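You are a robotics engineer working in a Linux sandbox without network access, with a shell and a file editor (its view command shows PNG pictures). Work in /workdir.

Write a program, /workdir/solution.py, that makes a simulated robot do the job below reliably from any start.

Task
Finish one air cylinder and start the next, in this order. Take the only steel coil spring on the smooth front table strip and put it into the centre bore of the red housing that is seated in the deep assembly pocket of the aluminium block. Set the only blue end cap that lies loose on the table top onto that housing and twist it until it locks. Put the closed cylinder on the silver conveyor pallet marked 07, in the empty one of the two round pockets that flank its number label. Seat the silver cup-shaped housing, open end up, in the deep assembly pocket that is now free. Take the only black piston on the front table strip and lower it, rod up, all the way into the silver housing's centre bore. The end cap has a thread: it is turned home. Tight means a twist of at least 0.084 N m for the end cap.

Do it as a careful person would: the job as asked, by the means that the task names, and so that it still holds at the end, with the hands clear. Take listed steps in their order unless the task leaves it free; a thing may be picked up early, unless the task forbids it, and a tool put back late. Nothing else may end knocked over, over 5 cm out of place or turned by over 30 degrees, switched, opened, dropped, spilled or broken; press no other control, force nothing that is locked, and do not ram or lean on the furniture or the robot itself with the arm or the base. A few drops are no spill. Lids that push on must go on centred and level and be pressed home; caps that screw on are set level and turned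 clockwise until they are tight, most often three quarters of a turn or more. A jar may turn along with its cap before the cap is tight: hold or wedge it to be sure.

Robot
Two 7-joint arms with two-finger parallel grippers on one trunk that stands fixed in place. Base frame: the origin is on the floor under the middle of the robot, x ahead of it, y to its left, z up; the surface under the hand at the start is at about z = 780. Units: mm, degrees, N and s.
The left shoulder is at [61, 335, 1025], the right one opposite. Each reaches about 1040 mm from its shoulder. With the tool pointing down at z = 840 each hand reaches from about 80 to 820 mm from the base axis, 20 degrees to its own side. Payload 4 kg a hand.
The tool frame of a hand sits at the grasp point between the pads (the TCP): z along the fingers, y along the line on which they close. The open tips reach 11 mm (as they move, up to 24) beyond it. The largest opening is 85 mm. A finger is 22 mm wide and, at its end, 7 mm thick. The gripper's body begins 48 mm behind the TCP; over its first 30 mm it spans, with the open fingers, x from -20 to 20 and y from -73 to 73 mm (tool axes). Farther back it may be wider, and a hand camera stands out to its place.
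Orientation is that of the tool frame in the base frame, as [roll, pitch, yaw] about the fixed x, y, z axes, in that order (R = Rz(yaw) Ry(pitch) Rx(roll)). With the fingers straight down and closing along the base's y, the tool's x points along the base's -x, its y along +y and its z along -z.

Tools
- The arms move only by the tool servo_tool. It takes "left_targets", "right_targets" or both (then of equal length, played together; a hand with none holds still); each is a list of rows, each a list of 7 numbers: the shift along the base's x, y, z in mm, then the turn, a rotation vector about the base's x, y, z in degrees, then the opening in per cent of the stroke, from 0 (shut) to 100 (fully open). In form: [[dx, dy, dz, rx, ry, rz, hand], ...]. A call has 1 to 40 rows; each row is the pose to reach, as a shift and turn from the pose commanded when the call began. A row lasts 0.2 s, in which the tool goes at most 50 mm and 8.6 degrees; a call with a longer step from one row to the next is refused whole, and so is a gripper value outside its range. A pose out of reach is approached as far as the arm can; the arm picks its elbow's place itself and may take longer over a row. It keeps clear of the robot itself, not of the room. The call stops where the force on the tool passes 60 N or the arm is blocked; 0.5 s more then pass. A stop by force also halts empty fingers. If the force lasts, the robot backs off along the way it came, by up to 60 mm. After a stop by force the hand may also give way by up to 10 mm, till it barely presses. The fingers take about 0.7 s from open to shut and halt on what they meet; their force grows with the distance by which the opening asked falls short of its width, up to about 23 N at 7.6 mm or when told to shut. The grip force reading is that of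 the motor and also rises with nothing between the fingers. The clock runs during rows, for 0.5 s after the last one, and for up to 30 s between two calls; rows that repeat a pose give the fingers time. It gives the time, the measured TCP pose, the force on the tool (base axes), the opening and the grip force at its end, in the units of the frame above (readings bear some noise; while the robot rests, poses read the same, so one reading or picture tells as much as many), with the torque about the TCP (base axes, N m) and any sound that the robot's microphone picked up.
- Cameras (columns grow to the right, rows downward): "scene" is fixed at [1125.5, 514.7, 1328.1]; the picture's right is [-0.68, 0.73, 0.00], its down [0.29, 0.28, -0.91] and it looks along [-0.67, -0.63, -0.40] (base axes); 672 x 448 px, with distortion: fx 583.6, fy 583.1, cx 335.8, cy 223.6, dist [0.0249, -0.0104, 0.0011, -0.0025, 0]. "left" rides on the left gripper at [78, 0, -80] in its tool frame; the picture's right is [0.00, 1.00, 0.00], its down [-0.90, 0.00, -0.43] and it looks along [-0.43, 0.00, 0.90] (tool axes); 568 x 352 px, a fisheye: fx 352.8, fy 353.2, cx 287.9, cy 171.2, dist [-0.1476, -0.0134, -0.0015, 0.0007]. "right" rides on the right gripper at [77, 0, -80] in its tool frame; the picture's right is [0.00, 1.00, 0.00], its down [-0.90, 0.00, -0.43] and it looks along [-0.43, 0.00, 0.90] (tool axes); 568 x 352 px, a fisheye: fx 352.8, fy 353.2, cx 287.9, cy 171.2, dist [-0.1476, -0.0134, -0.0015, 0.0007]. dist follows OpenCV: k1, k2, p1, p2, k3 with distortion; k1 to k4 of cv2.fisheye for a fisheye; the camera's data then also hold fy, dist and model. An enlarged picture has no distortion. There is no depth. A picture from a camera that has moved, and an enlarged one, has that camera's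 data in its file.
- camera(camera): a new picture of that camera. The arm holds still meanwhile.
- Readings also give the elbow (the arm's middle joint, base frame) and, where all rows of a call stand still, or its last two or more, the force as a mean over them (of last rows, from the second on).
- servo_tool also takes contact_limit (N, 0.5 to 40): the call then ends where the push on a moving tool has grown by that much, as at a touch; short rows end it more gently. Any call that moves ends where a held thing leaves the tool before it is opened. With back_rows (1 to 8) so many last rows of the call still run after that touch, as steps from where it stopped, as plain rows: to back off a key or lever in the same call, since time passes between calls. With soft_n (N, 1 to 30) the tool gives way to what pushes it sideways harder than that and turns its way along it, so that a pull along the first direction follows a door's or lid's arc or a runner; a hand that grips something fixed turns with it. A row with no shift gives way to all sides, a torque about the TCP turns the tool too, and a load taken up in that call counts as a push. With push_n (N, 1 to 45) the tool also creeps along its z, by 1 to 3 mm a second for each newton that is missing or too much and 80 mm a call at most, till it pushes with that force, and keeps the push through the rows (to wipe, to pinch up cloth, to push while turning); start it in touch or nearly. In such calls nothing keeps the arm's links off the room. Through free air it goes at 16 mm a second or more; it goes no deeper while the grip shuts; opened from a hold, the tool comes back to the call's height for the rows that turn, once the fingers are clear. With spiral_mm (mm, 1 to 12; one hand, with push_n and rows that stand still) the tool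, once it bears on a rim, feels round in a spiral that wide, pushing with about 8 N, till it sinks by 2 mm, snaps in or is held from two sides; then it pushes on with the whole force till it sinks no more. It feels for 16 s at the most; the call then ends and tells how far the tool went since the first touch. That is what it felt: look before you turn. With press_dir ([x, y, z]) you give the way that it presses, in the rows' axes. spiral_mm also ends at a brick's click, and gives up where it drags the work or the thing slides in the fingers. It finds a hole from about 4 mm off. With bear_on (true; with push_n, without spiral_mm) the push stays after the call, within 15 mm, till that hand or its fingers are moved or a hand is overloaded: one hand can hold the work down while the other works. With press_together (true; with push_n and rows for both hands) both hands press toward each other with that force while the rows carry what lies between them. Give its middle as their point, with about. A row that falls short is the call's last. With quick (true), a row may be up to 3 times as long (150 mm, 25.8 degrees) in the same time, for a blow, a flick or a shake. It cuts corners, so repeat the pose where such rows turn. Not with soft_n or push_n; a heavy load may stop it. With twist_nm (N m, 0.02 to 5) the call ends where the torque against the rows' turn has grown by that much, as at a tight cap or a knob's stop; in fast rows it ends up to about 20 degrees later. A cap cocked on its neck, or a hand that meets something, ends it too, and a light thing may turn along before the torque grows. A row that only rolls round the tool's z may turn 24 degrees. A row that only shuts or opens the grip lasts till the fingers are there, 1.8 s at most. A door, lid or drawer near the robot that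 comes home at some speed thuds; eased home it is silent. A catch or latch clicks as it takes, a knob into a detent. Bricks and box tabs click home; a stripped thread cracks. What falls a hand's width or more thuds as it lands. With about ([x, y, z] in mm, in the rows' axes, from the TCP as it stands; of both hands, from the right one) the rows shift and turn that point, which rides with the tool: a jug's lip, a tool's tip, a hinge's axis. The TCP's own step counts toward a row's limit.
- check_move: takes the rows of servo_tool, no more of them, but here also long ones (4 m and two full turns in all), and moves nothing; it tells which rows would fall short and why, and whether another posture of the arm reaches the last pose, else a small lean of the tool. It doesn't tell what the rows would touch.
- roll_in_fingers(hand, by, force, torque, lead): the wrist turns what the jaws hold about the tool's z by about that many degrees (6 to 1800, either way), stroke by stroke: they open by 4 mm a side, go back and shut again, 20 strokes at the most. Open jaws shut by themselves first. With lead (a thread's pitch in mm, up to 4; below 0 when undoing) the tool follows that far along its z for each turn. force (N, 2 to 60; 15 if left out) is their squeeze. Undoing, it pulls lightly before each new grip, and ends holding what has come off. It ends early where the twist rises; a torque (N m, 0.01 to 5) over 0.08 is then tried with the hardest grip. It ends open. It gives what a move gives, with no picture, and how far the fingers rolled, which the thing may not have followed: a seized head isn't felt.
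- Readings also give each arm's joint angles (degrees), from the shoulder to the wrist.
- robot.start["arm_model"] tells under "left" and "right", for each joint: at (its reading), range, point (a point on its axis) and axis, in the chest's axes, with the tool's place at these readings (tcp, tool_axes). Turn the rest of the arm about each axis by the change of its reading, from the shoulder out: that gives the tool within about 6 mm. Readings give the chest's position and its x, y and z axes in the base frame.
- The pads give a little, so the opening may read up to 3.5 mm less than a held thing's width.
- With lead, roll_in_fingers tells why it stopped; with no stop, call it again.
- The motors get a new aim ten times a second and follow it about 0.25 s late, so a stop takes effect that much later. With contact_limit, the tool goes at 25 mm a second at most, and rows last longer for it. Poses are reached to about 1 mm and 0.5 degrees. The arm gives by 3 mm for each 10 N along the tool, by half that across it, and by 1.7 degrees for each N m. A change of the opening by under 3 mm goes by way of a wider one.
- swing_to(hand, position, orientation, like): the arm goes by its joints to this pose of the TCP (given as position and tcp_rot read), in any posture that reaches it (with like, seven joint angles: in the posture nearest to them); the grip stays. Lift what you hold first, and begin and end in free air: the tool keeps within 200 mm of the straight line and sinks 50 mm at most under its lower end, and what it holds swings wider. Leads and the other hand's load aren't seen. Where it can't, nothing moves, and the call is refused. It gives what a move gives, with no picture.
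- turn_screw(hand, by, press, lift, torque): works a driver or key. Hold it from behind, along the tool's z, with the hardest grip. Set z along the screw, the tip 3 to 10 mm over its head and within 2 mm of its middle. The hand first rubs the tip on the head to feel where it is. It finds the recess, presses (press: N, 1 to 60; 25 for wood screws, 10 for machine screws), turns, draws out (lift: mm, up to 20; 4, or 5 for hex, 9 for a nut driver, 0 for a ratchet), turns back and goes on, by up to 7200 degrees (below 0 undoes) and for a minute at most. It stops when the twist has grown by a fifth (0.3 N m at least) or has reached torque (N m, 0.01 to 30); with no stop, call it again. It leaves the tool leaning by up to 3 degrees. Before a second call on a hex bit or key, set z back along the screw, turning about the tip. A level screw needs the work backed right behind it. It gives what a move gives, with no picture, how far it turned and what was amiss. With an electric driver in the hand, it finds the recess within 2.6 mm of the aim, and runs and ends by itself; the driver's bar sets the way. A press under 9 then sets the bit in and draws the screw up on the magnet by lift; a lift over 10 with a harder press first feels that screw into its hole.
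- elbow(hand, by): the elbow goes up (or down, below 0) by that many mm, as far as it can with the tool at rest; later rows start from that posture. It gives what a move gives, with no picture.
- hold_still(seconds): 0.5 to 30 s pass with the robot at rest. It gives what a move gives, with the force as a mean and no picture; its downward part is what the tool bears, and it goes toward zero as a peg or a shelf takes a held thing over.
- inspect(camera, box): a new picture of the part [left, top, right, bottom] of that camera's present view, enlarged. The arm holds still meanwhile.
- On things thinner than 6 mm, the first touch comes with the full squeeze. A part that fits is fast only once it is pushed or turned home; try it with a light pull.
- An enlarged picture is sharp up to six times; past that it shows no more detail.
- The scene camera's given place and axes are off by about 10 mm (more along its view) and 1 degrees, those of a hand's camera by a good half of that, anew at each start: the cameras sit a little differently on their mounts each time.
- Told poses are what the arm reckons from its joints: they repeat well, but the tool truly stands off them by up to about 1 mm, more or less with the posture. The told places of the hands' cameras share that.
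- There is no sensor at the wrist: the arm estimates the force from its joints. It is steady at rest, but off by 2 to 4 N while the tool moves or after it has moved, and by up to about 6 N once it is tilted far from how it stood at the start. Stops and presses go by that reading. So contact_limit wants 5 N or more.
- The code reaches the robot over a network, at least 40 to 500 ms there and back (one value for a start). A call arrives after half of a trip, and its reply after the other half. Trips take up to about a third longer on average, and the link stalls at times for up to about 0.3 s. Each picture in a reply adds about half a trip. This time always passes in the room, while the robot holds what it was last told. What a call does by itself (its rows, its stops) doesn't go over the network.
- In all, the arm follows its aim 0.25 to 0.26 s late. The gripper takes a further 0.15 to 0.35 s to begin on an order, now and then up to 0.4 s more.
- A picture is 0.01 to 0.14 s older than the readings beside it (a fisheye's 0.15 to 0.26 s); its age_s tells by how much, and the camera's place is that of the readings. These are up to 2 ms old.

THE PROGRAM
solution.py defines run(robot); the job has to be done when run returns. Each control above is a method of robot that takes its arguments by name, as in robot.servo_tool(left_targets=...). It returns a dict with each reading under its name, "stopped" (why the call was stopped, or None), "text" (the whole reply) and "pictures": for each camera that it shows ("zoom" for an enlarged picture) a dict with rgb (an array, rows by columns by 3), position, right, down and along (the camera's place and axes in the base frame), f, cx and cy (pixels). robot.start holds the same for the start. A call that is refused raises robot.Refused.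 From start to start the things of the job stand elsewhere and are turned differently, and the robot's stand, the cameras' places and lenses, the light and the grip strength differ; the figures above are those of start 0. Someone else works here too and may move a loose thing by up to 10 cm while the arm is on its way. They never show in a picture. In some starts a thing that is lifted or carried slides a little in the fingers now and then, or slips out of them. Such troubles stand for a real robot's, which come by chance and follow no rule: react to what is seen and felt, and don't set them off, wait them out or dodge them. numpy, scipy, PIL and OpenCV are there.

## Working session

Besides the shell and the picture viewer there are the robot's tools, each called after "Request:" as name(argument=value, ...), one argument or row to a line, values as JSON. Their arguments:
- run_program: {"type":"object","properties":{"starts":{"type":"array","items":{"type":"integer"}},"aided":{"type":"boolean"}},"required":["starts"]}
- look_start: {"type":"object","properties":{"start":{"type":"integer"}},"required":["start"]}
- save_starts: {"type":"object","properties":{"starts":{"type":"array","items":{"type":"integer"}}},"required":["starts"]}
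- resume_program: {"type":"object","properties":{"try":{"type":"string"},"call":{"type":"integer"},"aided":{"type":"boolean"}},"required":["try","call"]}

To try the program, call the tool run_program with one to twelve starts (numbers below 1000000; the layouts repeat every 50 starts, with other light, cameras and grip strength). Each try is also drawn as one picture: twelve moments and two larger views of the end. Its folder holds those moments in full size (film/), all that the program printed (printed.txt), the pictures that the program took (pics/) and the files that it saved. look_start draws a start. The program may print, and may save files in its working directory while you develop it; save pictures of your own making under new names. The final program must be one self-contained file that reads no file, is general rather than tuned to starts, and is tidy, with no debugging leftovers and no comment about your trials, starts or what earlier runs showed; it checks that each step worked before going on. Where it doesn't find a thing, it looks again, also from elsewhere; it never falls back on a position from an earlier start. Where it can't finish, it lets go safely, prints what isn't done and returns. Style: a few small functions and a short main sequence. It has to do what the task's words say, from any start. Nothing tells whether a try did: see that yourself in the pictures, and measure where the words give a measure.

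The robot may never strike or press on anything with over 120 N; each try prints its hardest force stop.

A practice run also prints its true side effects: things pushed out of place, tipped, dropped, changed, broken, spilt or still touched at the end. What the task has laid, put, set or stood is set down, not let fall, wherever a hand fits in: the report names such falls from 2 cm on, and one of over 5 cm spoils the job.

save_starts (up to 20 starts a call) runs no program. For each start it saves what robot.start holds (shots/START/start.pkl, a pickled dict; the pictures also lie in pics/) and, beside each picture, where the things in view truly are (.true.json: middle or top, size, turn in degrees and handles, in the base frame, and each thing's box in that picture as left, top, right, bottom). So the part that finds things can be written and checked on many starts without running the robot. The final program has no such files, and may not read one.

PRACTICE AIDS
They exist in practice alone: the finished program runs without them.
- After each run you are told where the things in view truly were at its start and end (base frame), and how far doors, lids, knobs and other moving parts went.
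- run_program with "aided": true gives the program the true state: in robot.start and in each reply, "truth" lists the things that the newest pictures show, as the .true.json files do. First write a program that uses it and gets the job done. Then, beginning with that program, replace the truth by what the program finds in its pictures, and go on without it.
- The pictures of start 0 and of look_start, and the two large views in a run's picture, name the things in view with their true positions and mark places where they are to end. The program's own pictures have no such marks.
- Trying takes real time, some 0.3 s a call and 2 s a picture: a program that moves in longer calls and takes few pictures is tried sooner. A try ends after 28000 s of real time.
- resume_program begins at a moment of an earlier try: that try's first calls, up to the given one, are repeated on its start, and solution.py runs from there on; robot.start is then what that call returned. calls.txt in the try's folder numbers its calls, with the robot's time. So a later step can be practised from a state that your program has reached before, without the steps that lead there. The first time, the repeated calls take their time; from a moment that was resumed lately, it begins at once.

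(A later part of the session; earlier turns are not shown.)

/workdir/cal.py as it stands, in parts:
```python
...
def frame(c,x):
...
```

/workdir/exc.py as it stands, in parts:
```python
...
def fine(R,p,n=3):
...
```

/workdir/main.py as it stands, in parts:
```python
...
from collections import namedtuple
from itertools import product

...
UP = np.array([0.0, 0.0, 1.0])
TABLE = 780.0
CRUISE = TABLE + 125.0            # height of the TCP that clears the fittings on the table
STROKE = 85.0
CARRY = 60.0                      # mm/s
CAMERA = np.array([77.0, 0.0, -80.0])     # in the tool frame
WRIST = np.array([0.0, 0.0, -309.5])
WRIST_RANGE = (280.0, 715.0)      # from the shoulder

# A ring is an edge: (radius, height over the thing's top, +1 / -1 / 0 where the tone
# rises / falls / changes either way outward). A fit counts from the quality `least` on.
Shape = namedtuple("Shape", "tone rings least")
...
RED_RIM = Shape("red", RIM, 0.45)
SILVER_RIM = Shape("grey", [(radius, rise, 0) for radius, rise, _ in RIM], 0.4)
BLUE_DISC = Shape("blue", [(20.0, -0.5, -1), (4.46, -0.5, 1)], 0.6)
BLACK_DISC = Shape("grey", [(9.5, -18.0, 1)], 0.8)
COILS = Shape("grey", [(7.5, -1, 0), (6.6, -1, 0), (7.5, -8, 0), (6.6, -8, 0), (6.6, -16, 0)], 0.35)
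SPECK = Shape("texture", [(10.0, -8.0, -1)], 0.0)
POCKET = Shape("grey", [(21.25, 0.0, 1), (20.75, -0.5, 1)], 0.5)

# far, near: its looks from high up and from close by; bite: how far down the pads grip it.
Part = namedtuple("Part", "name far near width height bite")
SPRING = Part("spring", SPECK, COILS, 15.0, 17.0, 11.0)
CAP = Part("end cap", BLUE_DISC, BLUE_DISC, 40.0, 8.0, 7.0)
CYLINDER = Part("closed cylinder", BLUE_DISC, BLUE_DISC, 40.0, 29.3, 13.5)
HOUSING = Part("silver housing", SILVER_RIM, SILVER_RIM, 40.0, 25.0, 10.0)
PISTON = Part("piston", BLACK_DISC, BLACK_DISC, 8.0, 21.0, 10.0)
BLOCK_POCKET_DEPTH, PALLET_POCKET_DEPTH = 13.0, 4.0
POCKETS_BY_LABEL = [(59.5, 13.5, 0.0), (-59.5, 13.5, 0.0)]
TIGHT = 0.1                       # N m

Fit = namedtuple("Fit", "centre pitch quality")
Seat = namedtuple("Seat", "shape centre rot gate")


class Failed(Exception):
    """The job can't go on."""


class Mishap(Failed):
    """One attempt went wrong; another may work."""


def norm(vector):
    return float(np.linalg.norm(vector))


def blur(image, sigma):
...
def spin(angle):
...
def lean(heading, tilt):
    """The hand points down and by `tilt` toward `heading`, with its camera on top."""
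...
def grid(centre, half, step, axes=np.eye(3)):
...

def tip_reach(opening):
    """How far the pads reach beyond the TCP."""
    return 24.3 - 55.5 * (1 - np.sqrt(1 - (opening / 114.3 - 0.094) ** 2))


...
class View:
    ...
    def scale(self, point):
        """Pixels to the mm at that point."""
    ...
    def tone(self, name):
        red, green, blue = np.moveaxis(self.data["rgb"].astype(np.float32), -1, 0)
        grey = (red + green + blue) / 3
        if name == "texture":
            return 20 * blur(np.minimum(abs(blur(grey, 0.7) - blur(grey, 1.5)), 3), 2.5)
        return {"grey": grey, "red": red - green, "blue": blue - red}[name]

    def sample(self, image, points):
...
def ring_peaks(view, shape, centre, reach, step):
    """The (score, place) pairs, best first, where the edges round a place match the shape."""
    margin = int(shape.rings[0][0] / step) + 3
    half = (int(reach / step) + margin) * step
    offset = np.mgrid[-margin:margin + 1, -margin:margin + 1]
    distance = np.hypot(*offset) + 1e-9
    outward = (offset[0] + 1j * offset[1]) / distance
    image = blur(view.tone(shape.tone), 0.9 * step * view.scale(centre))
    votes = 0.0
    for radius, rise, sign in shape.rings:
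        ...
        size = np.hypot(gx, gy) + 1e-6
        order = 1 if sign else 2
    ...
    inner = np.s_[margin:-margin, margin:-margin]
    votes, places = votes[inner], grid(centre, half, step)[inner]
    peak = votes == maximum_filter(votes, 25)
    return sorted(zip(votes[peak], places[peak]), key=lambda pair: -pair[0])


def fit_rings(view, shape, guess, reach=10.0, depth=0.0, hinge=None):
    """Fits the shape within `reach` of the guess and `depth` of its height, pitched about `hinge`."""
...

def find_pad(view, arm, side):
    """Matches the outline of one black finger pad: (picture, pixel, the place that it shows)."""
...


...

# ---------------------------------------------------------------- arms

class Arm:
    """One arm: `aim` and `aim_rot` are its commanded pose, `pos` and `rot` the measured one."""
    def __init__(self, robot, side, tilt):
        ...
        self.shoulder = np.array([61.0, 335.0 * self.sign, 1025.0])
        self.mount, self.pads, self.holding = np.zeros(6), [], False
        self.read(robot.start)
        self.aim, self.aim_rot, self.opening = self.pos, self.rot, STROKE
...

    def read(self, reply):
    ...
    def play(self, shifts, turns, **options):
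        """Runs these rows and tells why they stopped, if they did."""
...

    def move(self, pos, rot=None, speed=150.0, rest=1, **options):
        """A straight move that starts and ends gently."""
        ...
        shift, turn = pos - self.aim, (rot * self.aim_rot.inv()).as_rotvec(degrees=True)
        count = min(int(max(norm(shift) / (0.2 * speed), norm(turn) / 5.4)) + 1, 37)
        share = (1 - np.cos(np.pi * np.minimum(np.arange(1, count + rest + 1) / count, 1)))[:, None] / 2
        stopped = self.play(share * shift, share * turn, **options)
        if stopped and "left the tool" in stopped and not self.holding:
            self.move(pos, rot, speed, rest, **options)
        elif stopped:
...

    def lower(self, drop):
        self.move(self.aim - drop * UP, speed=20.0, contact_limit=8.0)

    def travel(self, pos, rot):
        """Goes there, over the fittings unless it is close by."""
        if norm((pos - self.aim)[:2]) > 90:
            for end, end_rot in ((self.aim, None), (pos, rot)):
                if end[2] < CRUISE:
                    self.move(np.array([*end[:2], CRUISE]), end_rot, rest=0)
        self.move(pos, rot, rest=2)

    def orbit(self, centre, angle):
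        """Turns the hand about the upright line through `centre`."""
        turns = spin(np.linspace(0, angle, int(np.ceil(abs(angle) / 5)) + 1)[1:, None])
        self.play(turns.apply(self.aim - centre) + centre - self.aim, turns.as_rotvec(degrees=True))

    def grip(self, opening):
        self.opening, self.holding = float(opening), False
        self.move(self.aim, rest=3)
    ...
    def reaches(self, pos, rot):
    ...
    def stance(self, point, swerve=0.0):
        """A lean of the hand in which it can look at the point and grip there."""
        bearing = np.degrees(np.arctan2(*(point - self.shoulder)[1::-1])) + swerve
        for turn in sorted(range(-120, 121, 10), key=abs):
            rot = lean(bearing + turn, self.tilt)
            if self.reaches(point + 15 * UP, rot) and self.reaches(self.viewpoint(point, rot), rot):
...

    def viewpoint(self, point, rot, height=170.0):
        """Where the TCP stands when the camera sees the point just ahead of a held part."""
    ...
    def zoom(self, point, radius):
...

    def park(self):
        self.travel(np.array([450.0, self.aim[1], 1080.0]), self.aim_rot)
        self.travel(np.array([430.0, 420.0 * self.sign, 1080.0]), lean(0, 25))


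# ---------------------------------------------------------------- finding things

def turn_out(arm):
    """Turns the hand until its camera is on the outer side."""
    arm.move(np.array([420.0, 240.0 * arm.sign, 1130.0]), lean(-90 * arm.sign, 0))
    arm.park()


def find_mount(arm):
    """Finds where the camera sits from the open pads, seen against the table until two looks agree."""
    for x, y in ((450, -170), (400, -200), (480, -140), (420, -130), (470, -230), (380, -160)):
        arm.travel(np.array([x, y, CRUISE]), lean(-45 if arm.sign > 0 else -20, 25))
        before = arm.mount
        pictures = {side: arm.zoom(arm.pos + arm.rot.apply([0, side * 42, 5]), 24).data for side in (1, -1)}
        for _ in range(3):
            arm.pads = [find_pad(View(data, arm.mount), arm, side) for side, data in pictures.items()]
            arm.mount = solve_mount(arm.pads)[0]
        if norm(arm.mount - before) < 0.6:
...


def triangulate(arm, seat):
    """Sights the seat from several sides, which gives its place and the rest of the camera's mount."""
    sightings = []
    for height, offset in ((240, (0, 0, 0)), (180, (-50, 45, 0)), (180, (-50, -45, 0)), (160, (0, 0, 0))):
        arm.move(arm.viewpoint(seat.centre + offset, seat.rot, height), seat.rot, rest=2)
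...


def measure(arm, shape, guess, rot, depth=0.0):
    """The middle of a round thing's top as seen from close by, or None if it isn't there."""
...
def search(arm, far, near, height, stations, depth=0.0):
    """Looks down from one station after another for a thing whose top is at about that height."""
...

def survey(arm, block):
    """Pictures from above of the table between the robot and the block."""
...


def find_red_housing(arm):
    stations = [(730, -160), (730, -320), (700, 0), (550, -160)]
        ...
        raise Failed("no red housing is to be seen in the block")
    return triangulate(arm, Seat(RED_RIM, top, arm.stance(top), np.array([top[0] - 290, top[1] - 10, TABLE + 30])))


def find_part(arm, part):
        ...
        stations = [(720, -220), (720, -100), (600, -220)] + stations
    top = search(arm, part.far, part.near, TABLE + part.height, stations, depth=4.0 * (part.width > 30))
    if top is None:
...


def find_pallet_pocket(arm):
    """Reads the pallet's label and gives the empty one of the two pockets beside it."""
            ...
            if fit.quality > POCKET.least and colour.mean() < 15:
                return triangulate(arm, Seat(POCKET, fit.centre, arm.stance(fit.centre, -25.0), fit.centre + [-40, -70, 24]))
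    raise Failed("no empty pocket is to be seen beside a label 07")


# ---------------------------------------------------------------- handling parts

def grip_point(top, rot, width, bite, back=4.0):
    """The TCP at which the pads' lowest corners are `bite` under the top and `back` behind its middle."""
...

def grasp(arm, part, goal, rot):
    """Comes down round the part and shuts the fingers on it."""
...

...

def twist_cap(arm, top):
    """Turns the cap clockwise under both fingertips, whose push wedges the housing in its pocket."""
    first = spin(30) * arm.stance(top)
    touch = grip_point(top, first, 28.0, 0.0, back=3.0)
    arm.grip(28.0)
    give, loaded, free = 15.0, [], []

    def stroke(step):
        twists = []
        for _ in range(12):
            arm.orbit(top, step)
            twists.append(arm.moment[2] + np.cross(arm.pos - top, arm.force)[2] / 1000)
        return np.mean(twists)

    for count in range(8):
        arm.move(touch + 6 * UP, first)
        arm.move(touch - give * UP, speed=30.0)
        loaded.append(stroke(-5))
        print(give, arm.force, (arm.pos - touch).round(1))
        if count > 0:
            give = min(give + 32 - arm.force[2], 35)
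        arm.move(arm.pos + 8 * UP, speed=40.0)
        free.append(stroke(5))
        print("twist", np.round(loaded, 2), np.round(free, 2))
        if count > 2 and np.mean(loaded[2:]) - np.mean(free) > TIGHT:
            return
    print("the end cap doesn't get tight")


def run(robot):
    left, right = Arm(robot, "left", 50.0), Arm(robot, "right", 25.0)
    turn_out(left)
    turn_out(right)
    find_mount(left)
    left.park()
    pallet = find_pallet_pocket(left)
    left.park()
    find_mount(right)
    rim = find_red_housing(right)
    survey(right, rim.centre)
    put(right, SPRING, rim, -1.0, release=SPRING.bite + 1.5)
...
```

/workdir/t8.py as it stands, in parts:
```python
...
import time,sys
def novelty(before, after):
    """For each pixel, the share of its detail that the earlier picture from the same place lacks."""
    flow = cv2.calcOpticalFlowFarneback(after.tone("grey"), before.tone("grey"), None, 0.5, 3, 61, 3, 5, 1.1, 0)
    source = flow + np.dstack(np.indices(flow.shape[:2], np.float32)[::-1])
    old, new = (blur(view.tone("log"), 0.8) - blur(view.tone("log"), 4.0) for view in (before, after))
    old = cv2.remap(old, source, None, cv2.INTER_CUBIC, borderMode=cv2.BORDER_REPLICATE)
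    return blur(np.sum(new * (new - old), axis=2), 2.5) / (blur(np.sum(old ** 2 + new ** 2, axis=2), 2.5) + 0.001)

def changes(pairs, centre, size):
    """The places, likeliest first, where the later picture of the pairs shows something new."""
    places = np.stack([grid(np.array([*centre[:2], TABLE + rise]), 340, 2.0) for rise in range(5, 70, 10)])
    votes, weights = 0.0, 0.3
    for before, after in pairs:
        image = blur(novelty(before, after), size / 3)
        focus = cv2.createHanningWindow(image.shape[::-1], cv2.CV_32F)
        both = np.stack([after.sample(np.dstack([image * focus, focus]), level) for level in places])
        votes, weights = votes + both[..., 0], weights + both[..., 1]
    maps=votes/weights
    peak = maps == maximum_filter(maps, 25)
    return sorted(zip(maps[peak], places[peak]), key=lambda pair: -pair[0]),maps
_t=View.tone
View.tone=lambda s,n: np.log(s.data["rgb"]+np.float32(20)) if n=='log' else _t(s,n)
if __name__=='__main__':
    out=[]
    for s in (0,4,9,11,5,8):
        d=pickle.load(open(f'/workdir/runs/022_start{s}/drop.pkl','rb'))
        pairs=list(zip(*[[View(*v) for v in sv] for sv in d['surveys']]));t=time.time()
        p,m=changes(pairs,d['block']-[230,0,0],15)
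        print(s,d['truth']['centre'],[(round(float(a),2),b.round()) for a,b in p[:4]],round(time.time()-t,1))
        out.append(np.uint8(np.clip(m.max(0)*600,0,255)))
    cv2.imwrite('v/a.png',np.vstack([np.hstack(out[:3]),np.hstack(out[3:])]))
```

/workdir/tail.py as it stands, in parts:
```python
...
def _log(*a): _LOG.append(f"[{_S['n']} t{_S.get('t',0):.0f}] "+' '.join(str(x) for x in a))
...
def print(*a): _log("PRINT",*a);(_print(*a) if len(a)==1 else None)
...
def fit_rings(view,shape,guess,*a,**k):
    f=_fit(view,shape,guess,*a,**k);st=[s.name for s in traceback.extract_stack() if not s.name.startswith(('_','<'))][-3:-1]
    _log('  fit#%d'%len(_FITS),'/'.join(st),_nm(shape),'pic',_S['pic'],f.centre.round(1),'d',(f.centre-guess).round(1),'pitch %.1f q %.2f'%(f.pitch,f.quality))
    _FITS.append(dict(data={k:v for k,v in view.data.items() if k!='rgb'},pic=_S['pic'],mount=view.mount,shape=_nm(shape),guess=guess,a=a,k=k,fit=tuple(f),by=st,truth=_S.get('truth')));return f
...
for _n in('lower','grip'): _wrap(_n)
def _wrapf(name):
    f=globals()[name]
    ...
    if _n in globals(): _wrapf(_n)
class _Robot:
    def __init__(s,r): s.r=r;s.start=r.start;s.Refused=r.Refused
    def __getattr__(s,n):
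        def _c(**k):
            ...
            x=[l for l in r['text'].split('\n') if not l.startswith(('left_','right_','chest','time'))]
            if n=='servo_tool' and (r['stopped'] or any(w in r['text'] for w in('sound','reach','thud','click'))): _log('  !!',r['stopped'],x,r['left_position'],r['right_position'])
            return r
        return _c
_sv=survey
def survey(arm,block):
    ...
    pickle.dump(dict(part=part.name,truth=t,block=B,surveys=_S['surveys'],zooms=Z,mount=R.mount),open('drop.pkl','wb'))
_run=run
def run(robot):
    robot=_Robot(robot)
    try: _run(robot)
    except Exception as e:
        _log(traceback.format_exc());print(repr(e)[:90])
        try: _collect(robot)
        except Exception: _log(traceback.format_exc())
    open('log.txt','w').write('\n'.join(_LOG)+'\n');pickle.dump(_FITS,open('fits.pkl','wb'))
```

View /workdir/v/a.png

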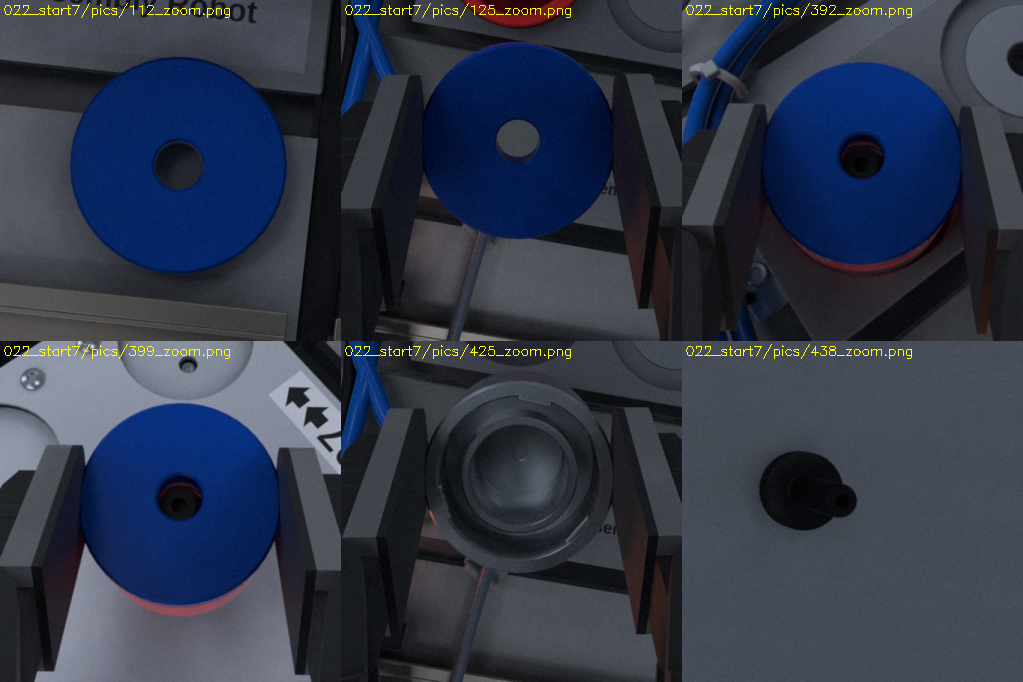

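```bash
cd /workdir && cp main.py main_v1.py && python3 - <<'E'
s=open('main.py').read()
def rep(a,b,n=1):
    global s
    assert s.count(a)>=1,a
    s=s.replace(a,b) if n==0 else s.replace(a,b,n)
def cut(a,b,new):
    global s
    i=s.index(a);j=s.index(b,i) if b else len(s)
    s=s[:i]+new+s[j:]
rep('''STROKE = 85.0
''','''FITTINGS = 290.0                  # they stand this far in front of the block; then the smooth strip begins
STROKE = 85.0
''')
rep('''WRIST_RANGE = (280.0, 715.0)      # from the shoulder
''','''WRIST_RANGE = (280.0, 715.0)      # from the shoulder
WIND_UP = 1.7                     # degrees that the arm gives for each N m
TIGHT = 0.1                       # N m
''')
rep('BLACK_DISC = Shape("grey", [(9.5, -18.0, 1)], 0.8)','BLACK_DISC = Shape("grey", [(9.7, -18.0, 1)], 0.6)')
cut('# far, near: its looks','class Failed','''# far, near: its looks from high up and from close by
# width, bite: where the pads grip it when it stands, and how far down
# waist: how far under its top they grip it when it has fallen
# rise, release: its top over its seat when it is home, and when it is let go
# body: its outline as cylinders (radius, lower end, upper end), from the bottom up
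Part = namedtuple("Part", "name far near height width bite waist rise release body")
SPRING = Part("spring", SPECK, COILS, 17.0, 15.0, 11.0, 8.5, -1.0, 12.5,
              [(7.05, z, z) for z in np.linspace(-16.5, -0.5, 6)])
CAP = Part("end cap", BLUE_DISC, BLUE_DISC, 8.0, 40.0, 7.0, 2.0, 4.3, 4.3,
           [(16.0, -8, -4), (20.0, -4, 0), (4.6, 0, 0)])
CYLINDER = Part("closed cylinder", BLUE_DISC, BLUE_DISC, 29.3, 40.0, 13.5, 12.0, 25.3, 25.3,
                [(20.0, -29.3, -4), (20.0, -4, 0), (4.6, 0, 0)])
HOUSING = Part("silver housing", SILVER_RIM, SILVER_RIM, 25.0, 40.0, 10.0, 9.0, 12.0, 12.0,
               [(20.0, -25, 0), (16.8, 0, 0), (12.0, -1.5, -1.5), (10.4, -1.5, -1.5)])
PISTON = Part("piston", BLACK_DISC, BLACK_DISC, 21.0, 8.0, 10.0, 18.5, -1.0, 11.5,
              [(9.7, -21, -17.5), (4.0, -17.5, 0)])
POCKETS_BY_LABEL = [(59.5, 13.5, 0.0), (-59.5, 13.5, 0.0)]

Fit = namedtuple("Fit", "centre quality")
Pose = namedtuple("Pose", "centre axis score quality")
Seat = namedtuple("Seat", "arm shape centre rot gate")
# Where a lost part is looked for: how it looked at first, and a free spot to stand a part up on.
Area = namedtuple("Area", "arm stations views spot heading")


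''')
rep('''def tip_reach(opening):''','''def heading_of(vector):
    return np.degrees(np.arctan2(vector[1], vector[0]))


def at_least(point, height):
    return np.array([*point[:2], max(point[2], height)])


def peaks(votes, places):
    """The (votes, place) pairs of the local maxima, best first."""
    peak = votes == maximum_filter(votes, 25)
    return sorted(zip(votes[peak], places[peak]), key=lambda pair: -pair[0])


def tip_reach(opening):''')
rep('''        if name == "texture":''','''        if name == "colour":
            return np.log(np.dstack([red, green, blue]) + 20)
        if name == "texture":''')
rep('''    votes, places = votes[inner], grid(centre, half, step)[inner]
    peak = votes == maximum_filter(votes, 25)
    return sorted(zip(votes[peak], places[peak]), key=lambda pair: -pair[0])
''','''    return peaks(votes[inner], grid(centre, half, step)[inner])
''')
cut('def fit_rings','def find_pad','''def fit_rings(view, shape, guess, reach=10.0, depth=0.0):
    """Fits the level shape within `reach` of the guess and `depth` of its height."""
    seeds = [ring_peaks(view, shape, guess + rise * UP, reach, 0.25)[0]
             for rise in np.linspace(-depth, depth, 2 * int(depth / 5) + 3)[1:-1]]
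    start = max(seeds, key=lambda seed: seed[0])[1]
    sight = (view.eye - start) / (view.eye - start)[2]
    spokes = spin(np.arange(0, 360, 2.4)[:, None]).apply([1.0, 0.0, 0.0])
    radius, rise, sign = np.array(shape.rings).T[:, :, None]
    edge = radius[..., None] * spokes + rise[..., None] * UP
    ways = np.array([[1.0, 0.0, 0.0], [0.0, 1.0, 0.0], 5 * sight])[:3 if depth else 2]

    def contrast(centre, across):
        return view.sample(image, centre + edge + across) - view.sample(image, centre + edge - across)

    def cost(centre):
        step = contrast(centre, width * spokes)
        return -np.mean(np.where(sign, sign * step, abs(step)) / np.sqrt(abs(step) + 3))

    best = start
    for width in (0.3, 0.1, 0.1):
        image = blur(view.tone(shape.tone), 0.8 * width * view.scale(start))
        best = min((best + (start[2] - best[2] + d) * sight for d in np.arange(-depth, depth + 0.1, 0.25)), key=cost)
        options = {"initial_simplex": width * np.eye(len(ways) + 1, len(ways), -1), "xatol": 0.005, "fatol": 1.0}
        best += minimize(lambda q: cost(best + q @ ways), 0 * ways[:, 0], method="Nelder-Mead", options=options).x @ ways
    step, stray = contrast(best, width * spokes), contrast(best, width * np.cross(UP, spokes))
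    agree = np.where(sign, sign * step, abs(step) - abs(stray))
    return Fit(best, np.mean(agree / (abs(step) + abs(stray) + 1.5)))


''')
rep('''# ---------------------------------------------------------------- arms
''','''def novelty(before, after):
    """For each pixel, the share of its detail that an earlier picture from the same place lacks."""
    flow = cv2.calcOpticalFlowFarneback(after.tone("grey"), before.tone("grey"), None, 0.5, 3, 61, 3, 5, 1.1, 0)
    source = flow + np.dstack(np.indices(flow.shape[:2], np.float32)[::-1])
    old, new = (blur(view.tone("colour"), 0.8) - blur(view.tone("colour"), 4.0) for view in (before, after))
    old = cv2.remap(old, source, None, cv2.INTER_CUBIC, borderMode=cv2.BORDER_REPLICATE)
    return blur(np.sum(new * (new - old), axis=2), 2.5) / (blur(np.sum(old ** 2 + new ** 2, axis=2), 2.5) + 0.001)


def new_places(befores, afters, centre, size):
    """The (score, place) pairs, best first, where the views agree that something new lies."""
    places = np.stack([grid(centre + rise * UP, 340, 2.0) for rise in range(5, 70, 10)])
    votes, weights = 0.0, 0.3
    for before, after in zip(befores, afters):
        image = blur(novelty(before, after), size / 3)
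        focus = cv2.createHanningWindow(image.shape[::-1], cv2.CV_32F)
        seen = np.stack([after.sample(np.dstack([image * focus, focus]), level) for level in places])
        votes, weights = votes + seen[..., 0], weights + seen[..., 1]
    return peaks(votes / weights, places)


def edges(image):
    """At each pixel the cosine and sine of twice the edge's angle, times its strength, and that strength."""
    gy, gx = np.gradient(np.atleast_3d(blur(image, 0.8)), axis=(0, 1))
    return np.dstack([np.sum(g, axis=2) for g in (gx * gx - gy * gy, 2 * gx * gy, gx * gx + gy * gy)])


def sketch(view, part, centre, axis, shrink, half):
    """A line drawing of the part in that pose, round the middle of a square picture."""
    side = np.cross(axis, np.eye(3)[np.argmin(abs(axis))])
    spokes = Rotation.from_rotvec(np.arange(0, 360, 10)[:, None] * axis, degrees=True).apply(side / norm(side))
    canvas = np.zeros((2 * half + 1, 2 * half + 1), np.uint8)
    way = 1 if axis @ (view.eye - centre) > 0 else -1
    for radius, *ends in part.body[::way]:
        rings = centre + radius * spokes + (np.array(ends)[::way, None, None] + part.height / 2) * axis
        rings = np.int32(16 * ((view.pixels(rings) - view.pixels(centre)) * shrink + half))
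        hull = rings[1] if ends[0] == ends[1] else cv2.convexHull(rings.reshape(-1, 2))
        if ends[0] != ends[1]:
            cv2.fillConvexPoly(canvas, hull, 0, shift=4)
        cv2.polylines(canvas, [hull, rings[1]], True, 255, 1, cv2.LINE_AA, shift=4)
    return np.float32(canvas) / 255


def match_poses(views, part, guess, axes, reach, step):
    """For each axis the place within `reach` where the part's outline fits the views; best first."""
    ticks = np.arange(-reach, reach + step / 2, step)
    places = np.concatenate([grid(guess + rise * UP, reach, step) for rise in ticks])
    half = int(np.hypot(girth(part), part.height) / 2 / step) + 5
    levels, poses = [], []
    for view in views:
        shrink, field = 1 / (step * view.scale(guess)), blur(edges(view.tone("colour")), 1.2)
        field = cv2.resize(field[..., :2] / (field[..., 2:] + 3e-4), None, None, shrink, shrink, cv2.INTER_AREA)
        field = cv2.copyMakeBorder(field, half, half, half, half, cv2.BORDER_CONSTANT)
        levels.append((view, shrink, field, np.float32((view.pixels(places) + 0.5) * shrink - 0.5)))
    for axis in axes:
        votes, length = 0.0, 0.0
        for view, shrink, field, pixels in levels:
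            drawn = edges(sketch(view, part, guess, axis, shrink, half))
            votes = votes + cv2.remap(cv2.matchTemplate(field, drawn[..., :2], cv2.TM_CCORR), pixels, None, cv2.INTER_LINEAR)
            length += np.hypot(drawn[..., 0], drawn[..., 1]).sum()
        poses.append(Pose(places.reshape(-1, 3)[votes.argmax()], axis, votes.max() - 0.2 * length, votes.max() / length))
    return sorted(poses, key=lambda pose: -pose.score)


def directions(count):
    """So many unit vectors, spread evenly over all directions."""
    z = np.linspace(1, -1, count)
    return spin(137.508 * np.arange(count)[:, None]).apply(np.stack([np.sqrt(1 - z ** 2), 0 * z, z], axis=1))


def fit_pose(views, part, guess):
    """The middle and the axis of a part that may lie any way up, from coarse to fine."""
    step = np.sqrt(girth(part)) / 4.5
    poses = match_poses(views, part, guess, directions(300), 20.0, step)
    for count, keep in ((2000, 6), (15000, 1)):
        axes, step = directions(count), step / 1.7
        poses = [match_poses(views, part, pose.centre, axes[np.argsort(axes @ pose.axis)[-20:]], 6 * step, step)[0]
                 for pose in poses[:keep]]
        poses.sort(key=lambda pose: -pose.score)
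    return poses[0]


# ---------------------------------------------------------------- arms
''')
rep('''def tip_reach(opening):''','''def girth(part):
    return 2 * max(radius for radius, *_ in part.body)


def extent(part, axis, direction):
    """The part's size along that direction."""
    along = min(abs(axis @ direction), 1.0)
    return along * part.height + np.sqrt(1 - along ** 2) * girth(part)


def tip_reach(opening):''')
rep('''        self.mount, self.pads, self.holding = np.zeros(6), [], False
''','''        self.mount, self.pads, self.other = np.zeros(6), [], None
        self.holding, self.parked = False, True
''')
cut('    def lower(self, drop):','    def orbit','''    def lower(self, drop):
        """Goes down slowly, and tells whether it got there without a touch."""
        count = min(int(drop / 4) + 1, 40)
        return not self.play(np.linspace(0, -drop * UP, count + 1)[1:], np.zeros((count, 3)), contact_limit=8.0)

    def travel(self, pos, rot, speed=150.0):
        """Goes there, over the fittings unless it is close by; wide turns pass the wrist's mid-range."""
        self.other.park()
        self.parked = False
        wide = np.degrees((rot * self.aim_rot.inv()).magnitude()) > 80
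        if wide or norm((pos - self.aim)[:2]) > 90:
            self.move(at_least(self.aim, CRUISE), speed=speed, rest=0)
            if wide:
                self.move(self.aim, lean(heading_of(self.aim - self.shoulder) - 25 * self.sign, 25), rest=0)
            self.move(at_least(pos, CRUISE), rot, speed, rest=0)
        self.move(pos, rot, speed, rest=2)

''')
rep('''        count = min(int(max(norm(shift)''','''        if not (rest or shift.any() or norm(turn) > 0.01):
            return
        count = min(int(max(norm(shift)''')
rep('def move(self, pos, rot=None, speed=150.0, rest=1, **options):','def move(self, pos, rot=None, speed=150.0, rest=1):')
rep('self.play(share * shift, share * turn, **options)','self.play(share * shift, share * turn)')
rep('self.move(pos, rot, speed, rest, **options)','self.move(pos, rot, speed, rest)')
rep('''        bearing = np.degrees(np.arctan2(*(point - self.shoulder)[1::-1])) + swerve
''','')
rep('rot = lean(bearing + turn, self.tilt)','rot = lean(heading_of(point - self.shoulder) + swerve + turn, self.tilt)')
cut('    def park(self):','def find_mount','''    def park(self):
        """Makes room for the other arm."""
        if not self.parked:
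            self.move(at_least(self.aim, CRUISE), rest=0)
            self.move(np.array([450.0, self.aim[1], 1080.0]), rest=0)
            self.move(np.array([430.0, 420.0 * self.sign, 1080.0]), lean(0, 25))
            self.parked = True


# ---------------------------------------------------------------- finding things

def ready_arms(robot):
    """Turns each hand until its camera is on the outer side."""
    left, right = Arm(robot, "left", 50.0), Arm(robot, "right", 25.0)
    for arm, other in ((left, right), (right, left)):
        arm.other, arm.parked = other, False
        arm.move(np.array([420.0, 240.0 * arm.sign, 1130.0]), lean(-90 * arm.sign, 0))
        arm.park()
    return left, right


''')
rep('''def triangulate(arm, seat):
    """Sights the seat from several sides, which gives its place and the rest of the camera's mount."""
    sightings = []
''','''def triangulate(seat):
    """Sights the seat from several sides, which gives its place and the rest of the camera's mount."""
    arm, sightings = seat.arm, []
''')
cut('def survey(arm, block):','def find_red_housing','')
rep('''    return triangulate(arm, Seat(RED_RIM, top, arm.stance(top), np.array([top[0] - 290, top[1] - 10, TABLE + 30])))''',
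'''    gate = np.array([top[0] - FITTINGS, top[1] - 10, TABLE + 30])
    return triangulate(Seat(arm, RED_RIM, top, arm.stance(top), gate))''')
cut('    top = search(arm, part.far','def find_pallet_pocket','''    return search(arm, part.far, part.near, TABLE + part.height, stations)


''')
rep('''                return triangulate(arm, Seat(POCKET, fit.centre, arm.stance(fit.centre, -25.0), fit.centre + [-40, -70, 24]))''',
'''                gate = fit.centre + [-40, -70, 24]
                return triangulate(Seat(arm, POCKET, fit.centre, arm.stance(fit.centre, -25.0), gate))''')
rep('''# ---------------------------------------------------------------- handling parts
''','''def look_over(arm, stations):
    """A picture from above each station."""
    views = []
    for station in stations:
        rot = arm.stance(station)
        arm.opening = STROKE
        arm.travel(arm.viewpoint(station, rot, 270.0), rot)
        views.append(arm.look())
    return views


def survey(arm, origin, offsets, heading):
    """Records how an area looks from stations at these offsets; the last one is over its free spot."""
    stations = [origin + [x, y, 0.0] for x, y in offsets]
    return Area(arm, stations, look_over(arm, stations), stations[-1], heading)


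def examine(arm, part, place):
    """The pose in which the part best fits what is at that place, seen from four sides."""
    rot, views = arm.stance(place), []
    for offset in spin(heading_of(place - arm.shoulder)).apply([(-55, 70, 0), (-70, 0, 0), (-55, -70, 0), (15, 0, 0)]):
        eye = arm.viewpoint(place + offset, rot, 200.0)
        if arm.reaches(eye, rot):
            arm.travel(eye, rot)
            views.append(arm.zoom(place, girth(part) / 2 + 28))
    return fit_pose(views, part, place)


def locate(part, areas):
    """Finds a lost part among whatever is new in these areas: the area and the part's pose."""
    for area in areas:
        views, poses = look_over(area.arm, area.stations), []
        for score, place in new_places(area.views, views, np.mean(area.stations, axis=0), girth(part))[:4]:
            if score > 0.2:
                with suppress(Mishap):
                    poses.append(examine(area.arm, part, place))
        if any(pose.quality > 0.3 for pose in poses):
            return area, max(poses, key=lambda pose: pose.quality)
    raise Mishap(f"the {part.name} is nowhere to be seen")


# ---------------------------------------------------------------- handling parts
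''')
rep('from itertools import product','from contextlib import suppress\nfrom itertools import product')
cut('def grasp(arm, part, goal, rot):','def twist_cap','''def reach_round(arm, goal, rot, opening, drop):
    """Comes down from `drop` above the goal, and tells whether the fingers found room."""
    arm.opening = opening
    arm.travel(goal + drop * UP, rot, 80.0)
    if arm.lower(drop):
        return True
    arm.move(goal + drop * UP)
    return False


def let_go(arm):
    """Sets down whatever the hand holds, where it is, and draws the hand clear."""
    with suppress(Mishap):
        arm.grip(arm.opening)
        if arm.holding:
            arm.lower(arm.aim[2] - TABLE)
            arm.grip(arm.width + 8)
        arm.move(at_least(arm.aim + 30 * UP, CRUISE))


def pick(arm, part, top, rot):
    """Grips the upright part and gives the middle of its top in the tool frame."""
    if not reach_round(arm, grip_point(top, rot, part.width, part.bite), rot, part.width + 13, part.bite + 20):
        raise Mishap(f"the fingers have no room beside the {part.name}")
    arm.grip(part.width - 8)
    if abs(arm.width - part.width) > 3:
        raise Mishap(f"the fingers missed the {part.name}")
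    return arm.rot.inv().apply(top - arm.pos) * [1, 0, 1]


def carry(part, hold, seat):
    """Brings the held part, low and slowly, to where the camera sees the seat."""
    arm, above = seat.arm, part.height * UP - seat.rot.apply(hold)
    clearance = 30 if seat.centre[0] - arm.aim[0] > FITTINGS else 70
    arm.move(at_least(arm.aim + 20 * UP, TABLE + clearance + above[2]), speed=50.0)
    if norm((arm.aim - seat.centre)[:2]) > norm((seat.gate - seat.centre)[:2]):
        arm.move(at_least(seat.gate + above, arm.aim[2]), seat.rot, CARRY)
    arm.move(arm.viewpoint(seat.centre, seat.rot), seat.rot, CARRY)


def insert(part, hold, seat):
    """Lowers the held part into the seat, feeling round for it where it catches, and lets go."""
    arm = seat.arm
    centre = measure(arm, seat.shape, seat.centre, seat.rot)
    if centre is None:
        raise Failed(f"the seat for the {part.name} is not to be seen")
    goal, entry = centre + part.release * UP - arm.rot.apply(hold), part.height - part.release
    arm.move(at_least(goal, arm.aim[2]), speed=CARRY)
    arm.move(goal + (entry + 4) * UP, speed=40.0)
    for height in sorted({max(entry - 5, 0), 0}, reverse=True):
        arm.move(goal + height * UP, speed=20.0)
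        if arm.pos[2] - arm.aim[2] > 1.0:
            arm.play(np.zeros((3, 3)), np.zeros((3, 3)), push_n=8.0, spiral_mm=5.0, press_dir=[0, 0, -1])
            break
    arm.grip(part.width + 7)
    arm.move(arm.aim + 45 * UP, speed=80.0, rest=2)
    arm.aim = arm.pos


def clear_of(level, pos, rot, width):
    """That place of the TCP, raised until the pads' corners are over the level."""
    return at_least(pos, level + 1.5 - min(rot.apply([x, 0.0, tip_reach(width)])[2] for x in (-11, 11)))


def fallen_grips(area, part, pose):
    """The ways to grip a fallen part, as (TCP, lean, width); first those that can stand it up."""
    waist = pose.centre + (part.height / 2 - part.waist) * pose.axis
    for turn, (least, shift) in product((0, 180, 90, -90), ((-18, 0), (0, 0), (0, -9), (0, 9))):
        for tilt in range(least, 50, 6):
            rot = lean(heading_of(pose.axis) + turn, tilt)
            width = extent(part, pose.axis, rot.apply([0, 1, 0]))
            goal = (pose.centre if turn % 180 else waist) - rot.apply([shift, 0, tip_reach(width) - 7])
            if area.arm.reaches(at_least(goal + 50 * UP, CRUISE), rot) and area.arm.reaches(goal, rot):
                yield clear_of(area.spot[2], goal, rot, width), rot, width
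                break


def stand_up(area, part, pose):
    """Takes a fallen part to the free spot and sets it down there, as upright as the hand can."""
    arm = area.arm
    for goal, rot, width in fallen_grips(area, part, pose):
        if reach_round(arm, goal, rot, width + 8, 50.0):
            break
    else:
        raise Failed(f"the fingers can't get at the fallen {part.name}")
    arm.grip(0.0)
    if not arm.holding:
        raise Mishap(f"the fingers missed the fallen {part.name}")
    hold, axis = arm.rot.inv().apply([pose.centre - arm.pos, pose.axis])
    leans = [rot for rot in (lean(area.heading, tilt) for tilt in range(0, 59, 2)) if arm.reaches(area.spot, rot)]
    rot = max(leans, key=lambda rot: abs(rot.apply(axis)[2]) if part is SPRING else rot.apply(axis)[2])
    goal = area.spot + extent(part, rot.apply(axis), UP) / 2 * UP - rot.apply(hold)
    arm.move(arm.aim + 25 * UP, speed=50.0)
    arm.travel(clear_of(area.spot[2], goal, rot, width) + 20 * UP, rot, CARRY)
    arm.lower(20.0)
    arm.grip(arm.width + 10)
    arm.move(at_least(arm.aim + 50 * UP, CRUISE), speed=80.0)


def recover(part, areas):
    """Finds a lost part, stands it up if it has fallen over, and gives the middle of its top."""
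    for _ in range(7):
        try:
            area, pose = locate(part, areas)
            if pose.axis[2] > np.cos(np.radians(7)):
                return pose.centre + part.height / 2 * UP
            stand_up(area, part, pose)
        except Mishap as mishap:
            print(f"Trying again: {mishap}.")
            let_go(next(area.arm for area in areas if not area.arm.parked))
    raise Failed(f"the {part.name} can't be got back")


def put(part, seat, areas, top=None):
    """Takes the part to its seat, again if need be, until it is seen to be home; gives its top there."""
    arm, goal = seat.arm, seat.centre + part.rise * UP
    top = find_part(arm, part) if top is None else measure(arm, part.near, top, arm.stance(top), 4.0)
    for swerve in (0, 0, 70, -70, 0, 35, -35):
        try:
            if top is None:
                guess = recover(part, areas)
                top = measure(arm, part.near, guess, arm.stance(guess, swerve))
                top = guess if top is None else top
            hold = pick(arm, part, top, arm.aim_rot)
            carry(part, hold, seat)
            insert(part, hold, seat)
        except Mishap as mishap:
            print(f"Trying again: {mishap}.")
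            let_go(arm)
        top = measure(arm, part.near, goal, seat.rot, 4.0 * (part.width > 30))
        if top is not None and norm((top - goal)[:2]) < 4 and top[2] - goal[2] < 2:
            return top
        top = None
    raise Failed(f"the {part.name} doesn't go home")


''')
cut('def twist_cap',None,'''def twist_cap(arm, top):
    """Turns the cap clockwise under both fingertips, whose push wedges the housing in its pocket."""
    first = spin(30) * arm.stance(top)
    touch = grip_point(top, first, 28.0, 0.0, back=3.0)
    arm.grip(28.0)
    give, loaded, free = 15.0, [], []

    def stroke(step):
        """Turns by 12 such steps; gives the mean twist, from the torque and from the arm's wind-up."""
        twists = []
        for _ in range(12):
            arm.orbit(top, step)
            twists.append(arm.moment[2] + np.cross(arm.pos - top, arm.force)[2] / 1000)
            twists.append((arm.rot * arm.aim_rot.inv()).as_rotvec(degrees=True)[2] / WIND_UP)
        return np.mean(twists)

    for count in range(8):
        arm.move(touch + 6 * UP, first)
        arm.move(touch - give * UP, speed=30.0)
        loaded.append(stroke(-5))
        if count > 0:
            give = min(give + 32 - arm.force[2], 35)
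        arm.move(arm.pos + 8 * UP, speed=40.0)
        free.append(stroke(5))
        print("twist", give, np.round(loaded, 2), np.round(free, 2))
        if count > 2 and np.mean(loaded[2:]) - np.mean(free) > TIGHT:
            return
    raise Failed("the end cap doesn't get tight")


def assemble(left, right):
    """Does the steps of the job, and yields after each."""
    find_mount(left)
    left.park()
    pocket = find_pallet_pocket(left)
    pallet = survey(left, pocket.centre, [(-70, -50), (-70, 50), (0, 0)], -35)
    find_mount(right)
    rim = find_red_housing(right)
    over_table = [(x, way * 75) for way in (1, -1) for x in (-50, -170, -290, -410)[::-way]]
    table = survey(right, np.array([*rim.centre[:2], TABLE]), over_table + [(-400, -260)], 70)
    yield put(SPRING, rim, [table])
    cap = put(CAP, rim, [table])
    yield twist_cap(right, cap)
    yield put(CYLINDER, pocket, [pallet, table], cap)
    yield put(HOUSING, rim._replace(shape=POCKET, centre=rim.centre - HOUSING.rise * UP), [table])
    yield put(PISTON, rim._replace(shape=SILVER_RIM), [table])


def run(robot):
    steps = ["spring into the red housing", "end cap on and tight", "cylinder onto pallet 07",
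             "silver housing into the block", "piston into the silver housing"]
    arms = ready_arms(robot)
    try:
        for _ in assemble(*arms):
            steps.pop(0)
    except (Failed, robot.Refused) as reason:
        print(f"Stopped: {reason}. Not done: {'; '.join(steps)}.")
    for arm in arms:
        if not arm.parked:
            let_go(arm)
            arm.park()
''')
open('main.py','w').write(s)

s=open('tail.py').read()
rep("""'pitch %.1f q %.2f'%(f.pitch,f.quality)""","""'q %.2f'%f.quality""")
cut('def _wrapf','class _Robot','''_NM={'spring':'coil spring','end cap':'end cap','piston':'piston'}
def _true(part,p):
    c=[t for t in _S.get('truth') or [] if t['name']==_NM.get(part.name,'cylinder housing')]
    return min(c,key=lambda t:norm(np.array(t['centre'])-p)) if c else None
_POSES=[];_NEW=[]
def _wrapf(name):
    f=globals()[name]
    def _w(*a,**k):
        if name not in('fit_pose','new_places','reach_round'): _log(name,*[x.name for x in a if isinstance(x,Part)],*[x.side for x in a if isinstance(x,Arm)])
        r=f(*a,**k)
        if name=='triangulate': _log('  mount',a[0].arm.mount.round(2),r.centre.round(1))
        if name=='carry':
            A=a[2].arm;c=A.pos+A.rot.apply(a[1])-(a[0].height/2+2.15*(a[0] is CYLINDER))*UP;t=_true(a[0],c)
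            if t: _log('  slide',a[0].name,(t['centre']-c).round(1),'tilt',t['tilt'])
        if name=='reach_round': _log('  reach_round',a[1].round(1),a[2].as_euler('xyz',degrees=True).round(),r,a[0].pos)
        if name=='fit_pose':
            t=_true(a[1],r.centre);_log('  pose#%d'%len(_POSES),r.centre.round(1),'tilt %.0f head %.0f score %.1f q %.2f'%(np.degrees(np.arccos(r.axis[2])),heading_of(r.axis),r.score,r.quality),t and (t['centre'],t['tilt']))
            _POSES.append(dict(views=[(v.data,v.mount) for v in a[0]],part=a[1].name,guess=a[2],truth=t))
        if name=='new_places':
            _log('  new',[(round(float(x),2),p.round()) for x,p in r[:4]]);_NEW.append(([(v.data,v.mount) for v in a[0]],[(v.data,v.mount) for v in a[1]],*a[2:]))
        return r
    globals()[name]=_w
for _n in('find_mount','triangulate','find_part','find_red_housing','find_pallet_pocket','pick','carry','insert','twist_cap','recover','stand_up','fit_pose','new_places','reach_round','let_go'):
    if _n in globals(): _wrapf(_n)
''')
rep("""(r['stopped'] or any(""","""(r['stopped'] or 'spiral_mm' in k or any(""")
rep("""_log('  !!',r['stopped'],x,""","""_log('  !!',[l[:90] for l in x if 'joints allow' not in l],""")
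cut('_sv=survey',None,'''_run=run
def run(robot):
    robot=_Robot(robot)
    try: _run(robot)
    except Exception as e: _log(traceback.format_exc());print(repr(e)[:90])
    open('log.txt','w').write('\\n'.join(_LOG)+'\\n');pickle.dump(_FITS,open('fits.pkl','wb'))
    if _POSES or _NEW: pickle.dump((_POSES,_NEW),open('poses.pkl','wb'))
''')
open('tail.py','w').write(s)
E
cat > drops.py <<'E'

# ---- data collection: drop every part somewhere along its way, then look for it
def assemble(left, right):
    rng=np.random.default_rng(int(abs(right.first_pos.sum()*10)))
    find_mount(right)
    rim = find_red_housing(right)
    over_table = [(x, way * 75) for way in (1, -1) for x in (-50, -170, -290, -410)[::-way]]
    table = survey(right, np.array([*rim.centre[:2], TABLE]), over_table + [(-400, -260)], 70)
    for part in (SPRING,HOUSING,PISTON,CAP):
        top=find_part(right,part)
        if top is None: continue
        try:
            pick(right,part,top,right.aim_rot);right.move(right.aim+80*UP)
            right.move(np.array([rim.centre[0]-rng.uniform(40,300),rim.centre[1]+rng.uniform(-30,10),right.aim[2]+5]),lean(rng.uniform(-10,30),rng.uniform(25,55)))
            right.grip(part.width+10)
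        except Mishap: let_go(right)
        right.move(at_least(right.aim,CRUISE))
    seen={};lk=right.look
    def look():
        v=lk();seen.update({(t['name'],*(np.array(t['centre'])//6)):t for t in _S['truth'] if 'centre' in t});return v
    right.look=look;views=look_over(right,table.stations);B=rim.centre
    for part in (SPRING,HOUSING,PISTON,CAP):
        c=[np.array(t['centre']) for t in seen.values() if t['name']==_NM.get(part.name,'cylinder housing') and 25<norm((t['centre']-B)[:2]) and t['centre'][0]<B[0]+20 and 770<t['centre'][2]<900]
        if not c: print(f'no {part.name}');continue
        P=new_places(table.views,views,np.mean(table.stations,axis=0),girth(part))[:8]
        k=min(range(8),key=lambda k:norm(P[k][1]-c[0]));_log('CAND',part.name,k,round(float(P[k][0]),2),(P[k][1]-c[0]).round(),(c[0]-B*[1,1,0]).round())
        with suppress(Mishap): examine(right,part,P[k][1] if norm(P[k][1]-c[0])<22 else c[0]+[4,-4,4])
    yield
E
cat main.py tail.py drops.py > solution.py; python3 -c "import solution"; wc -l main.py
```

```text
824 main.py
```

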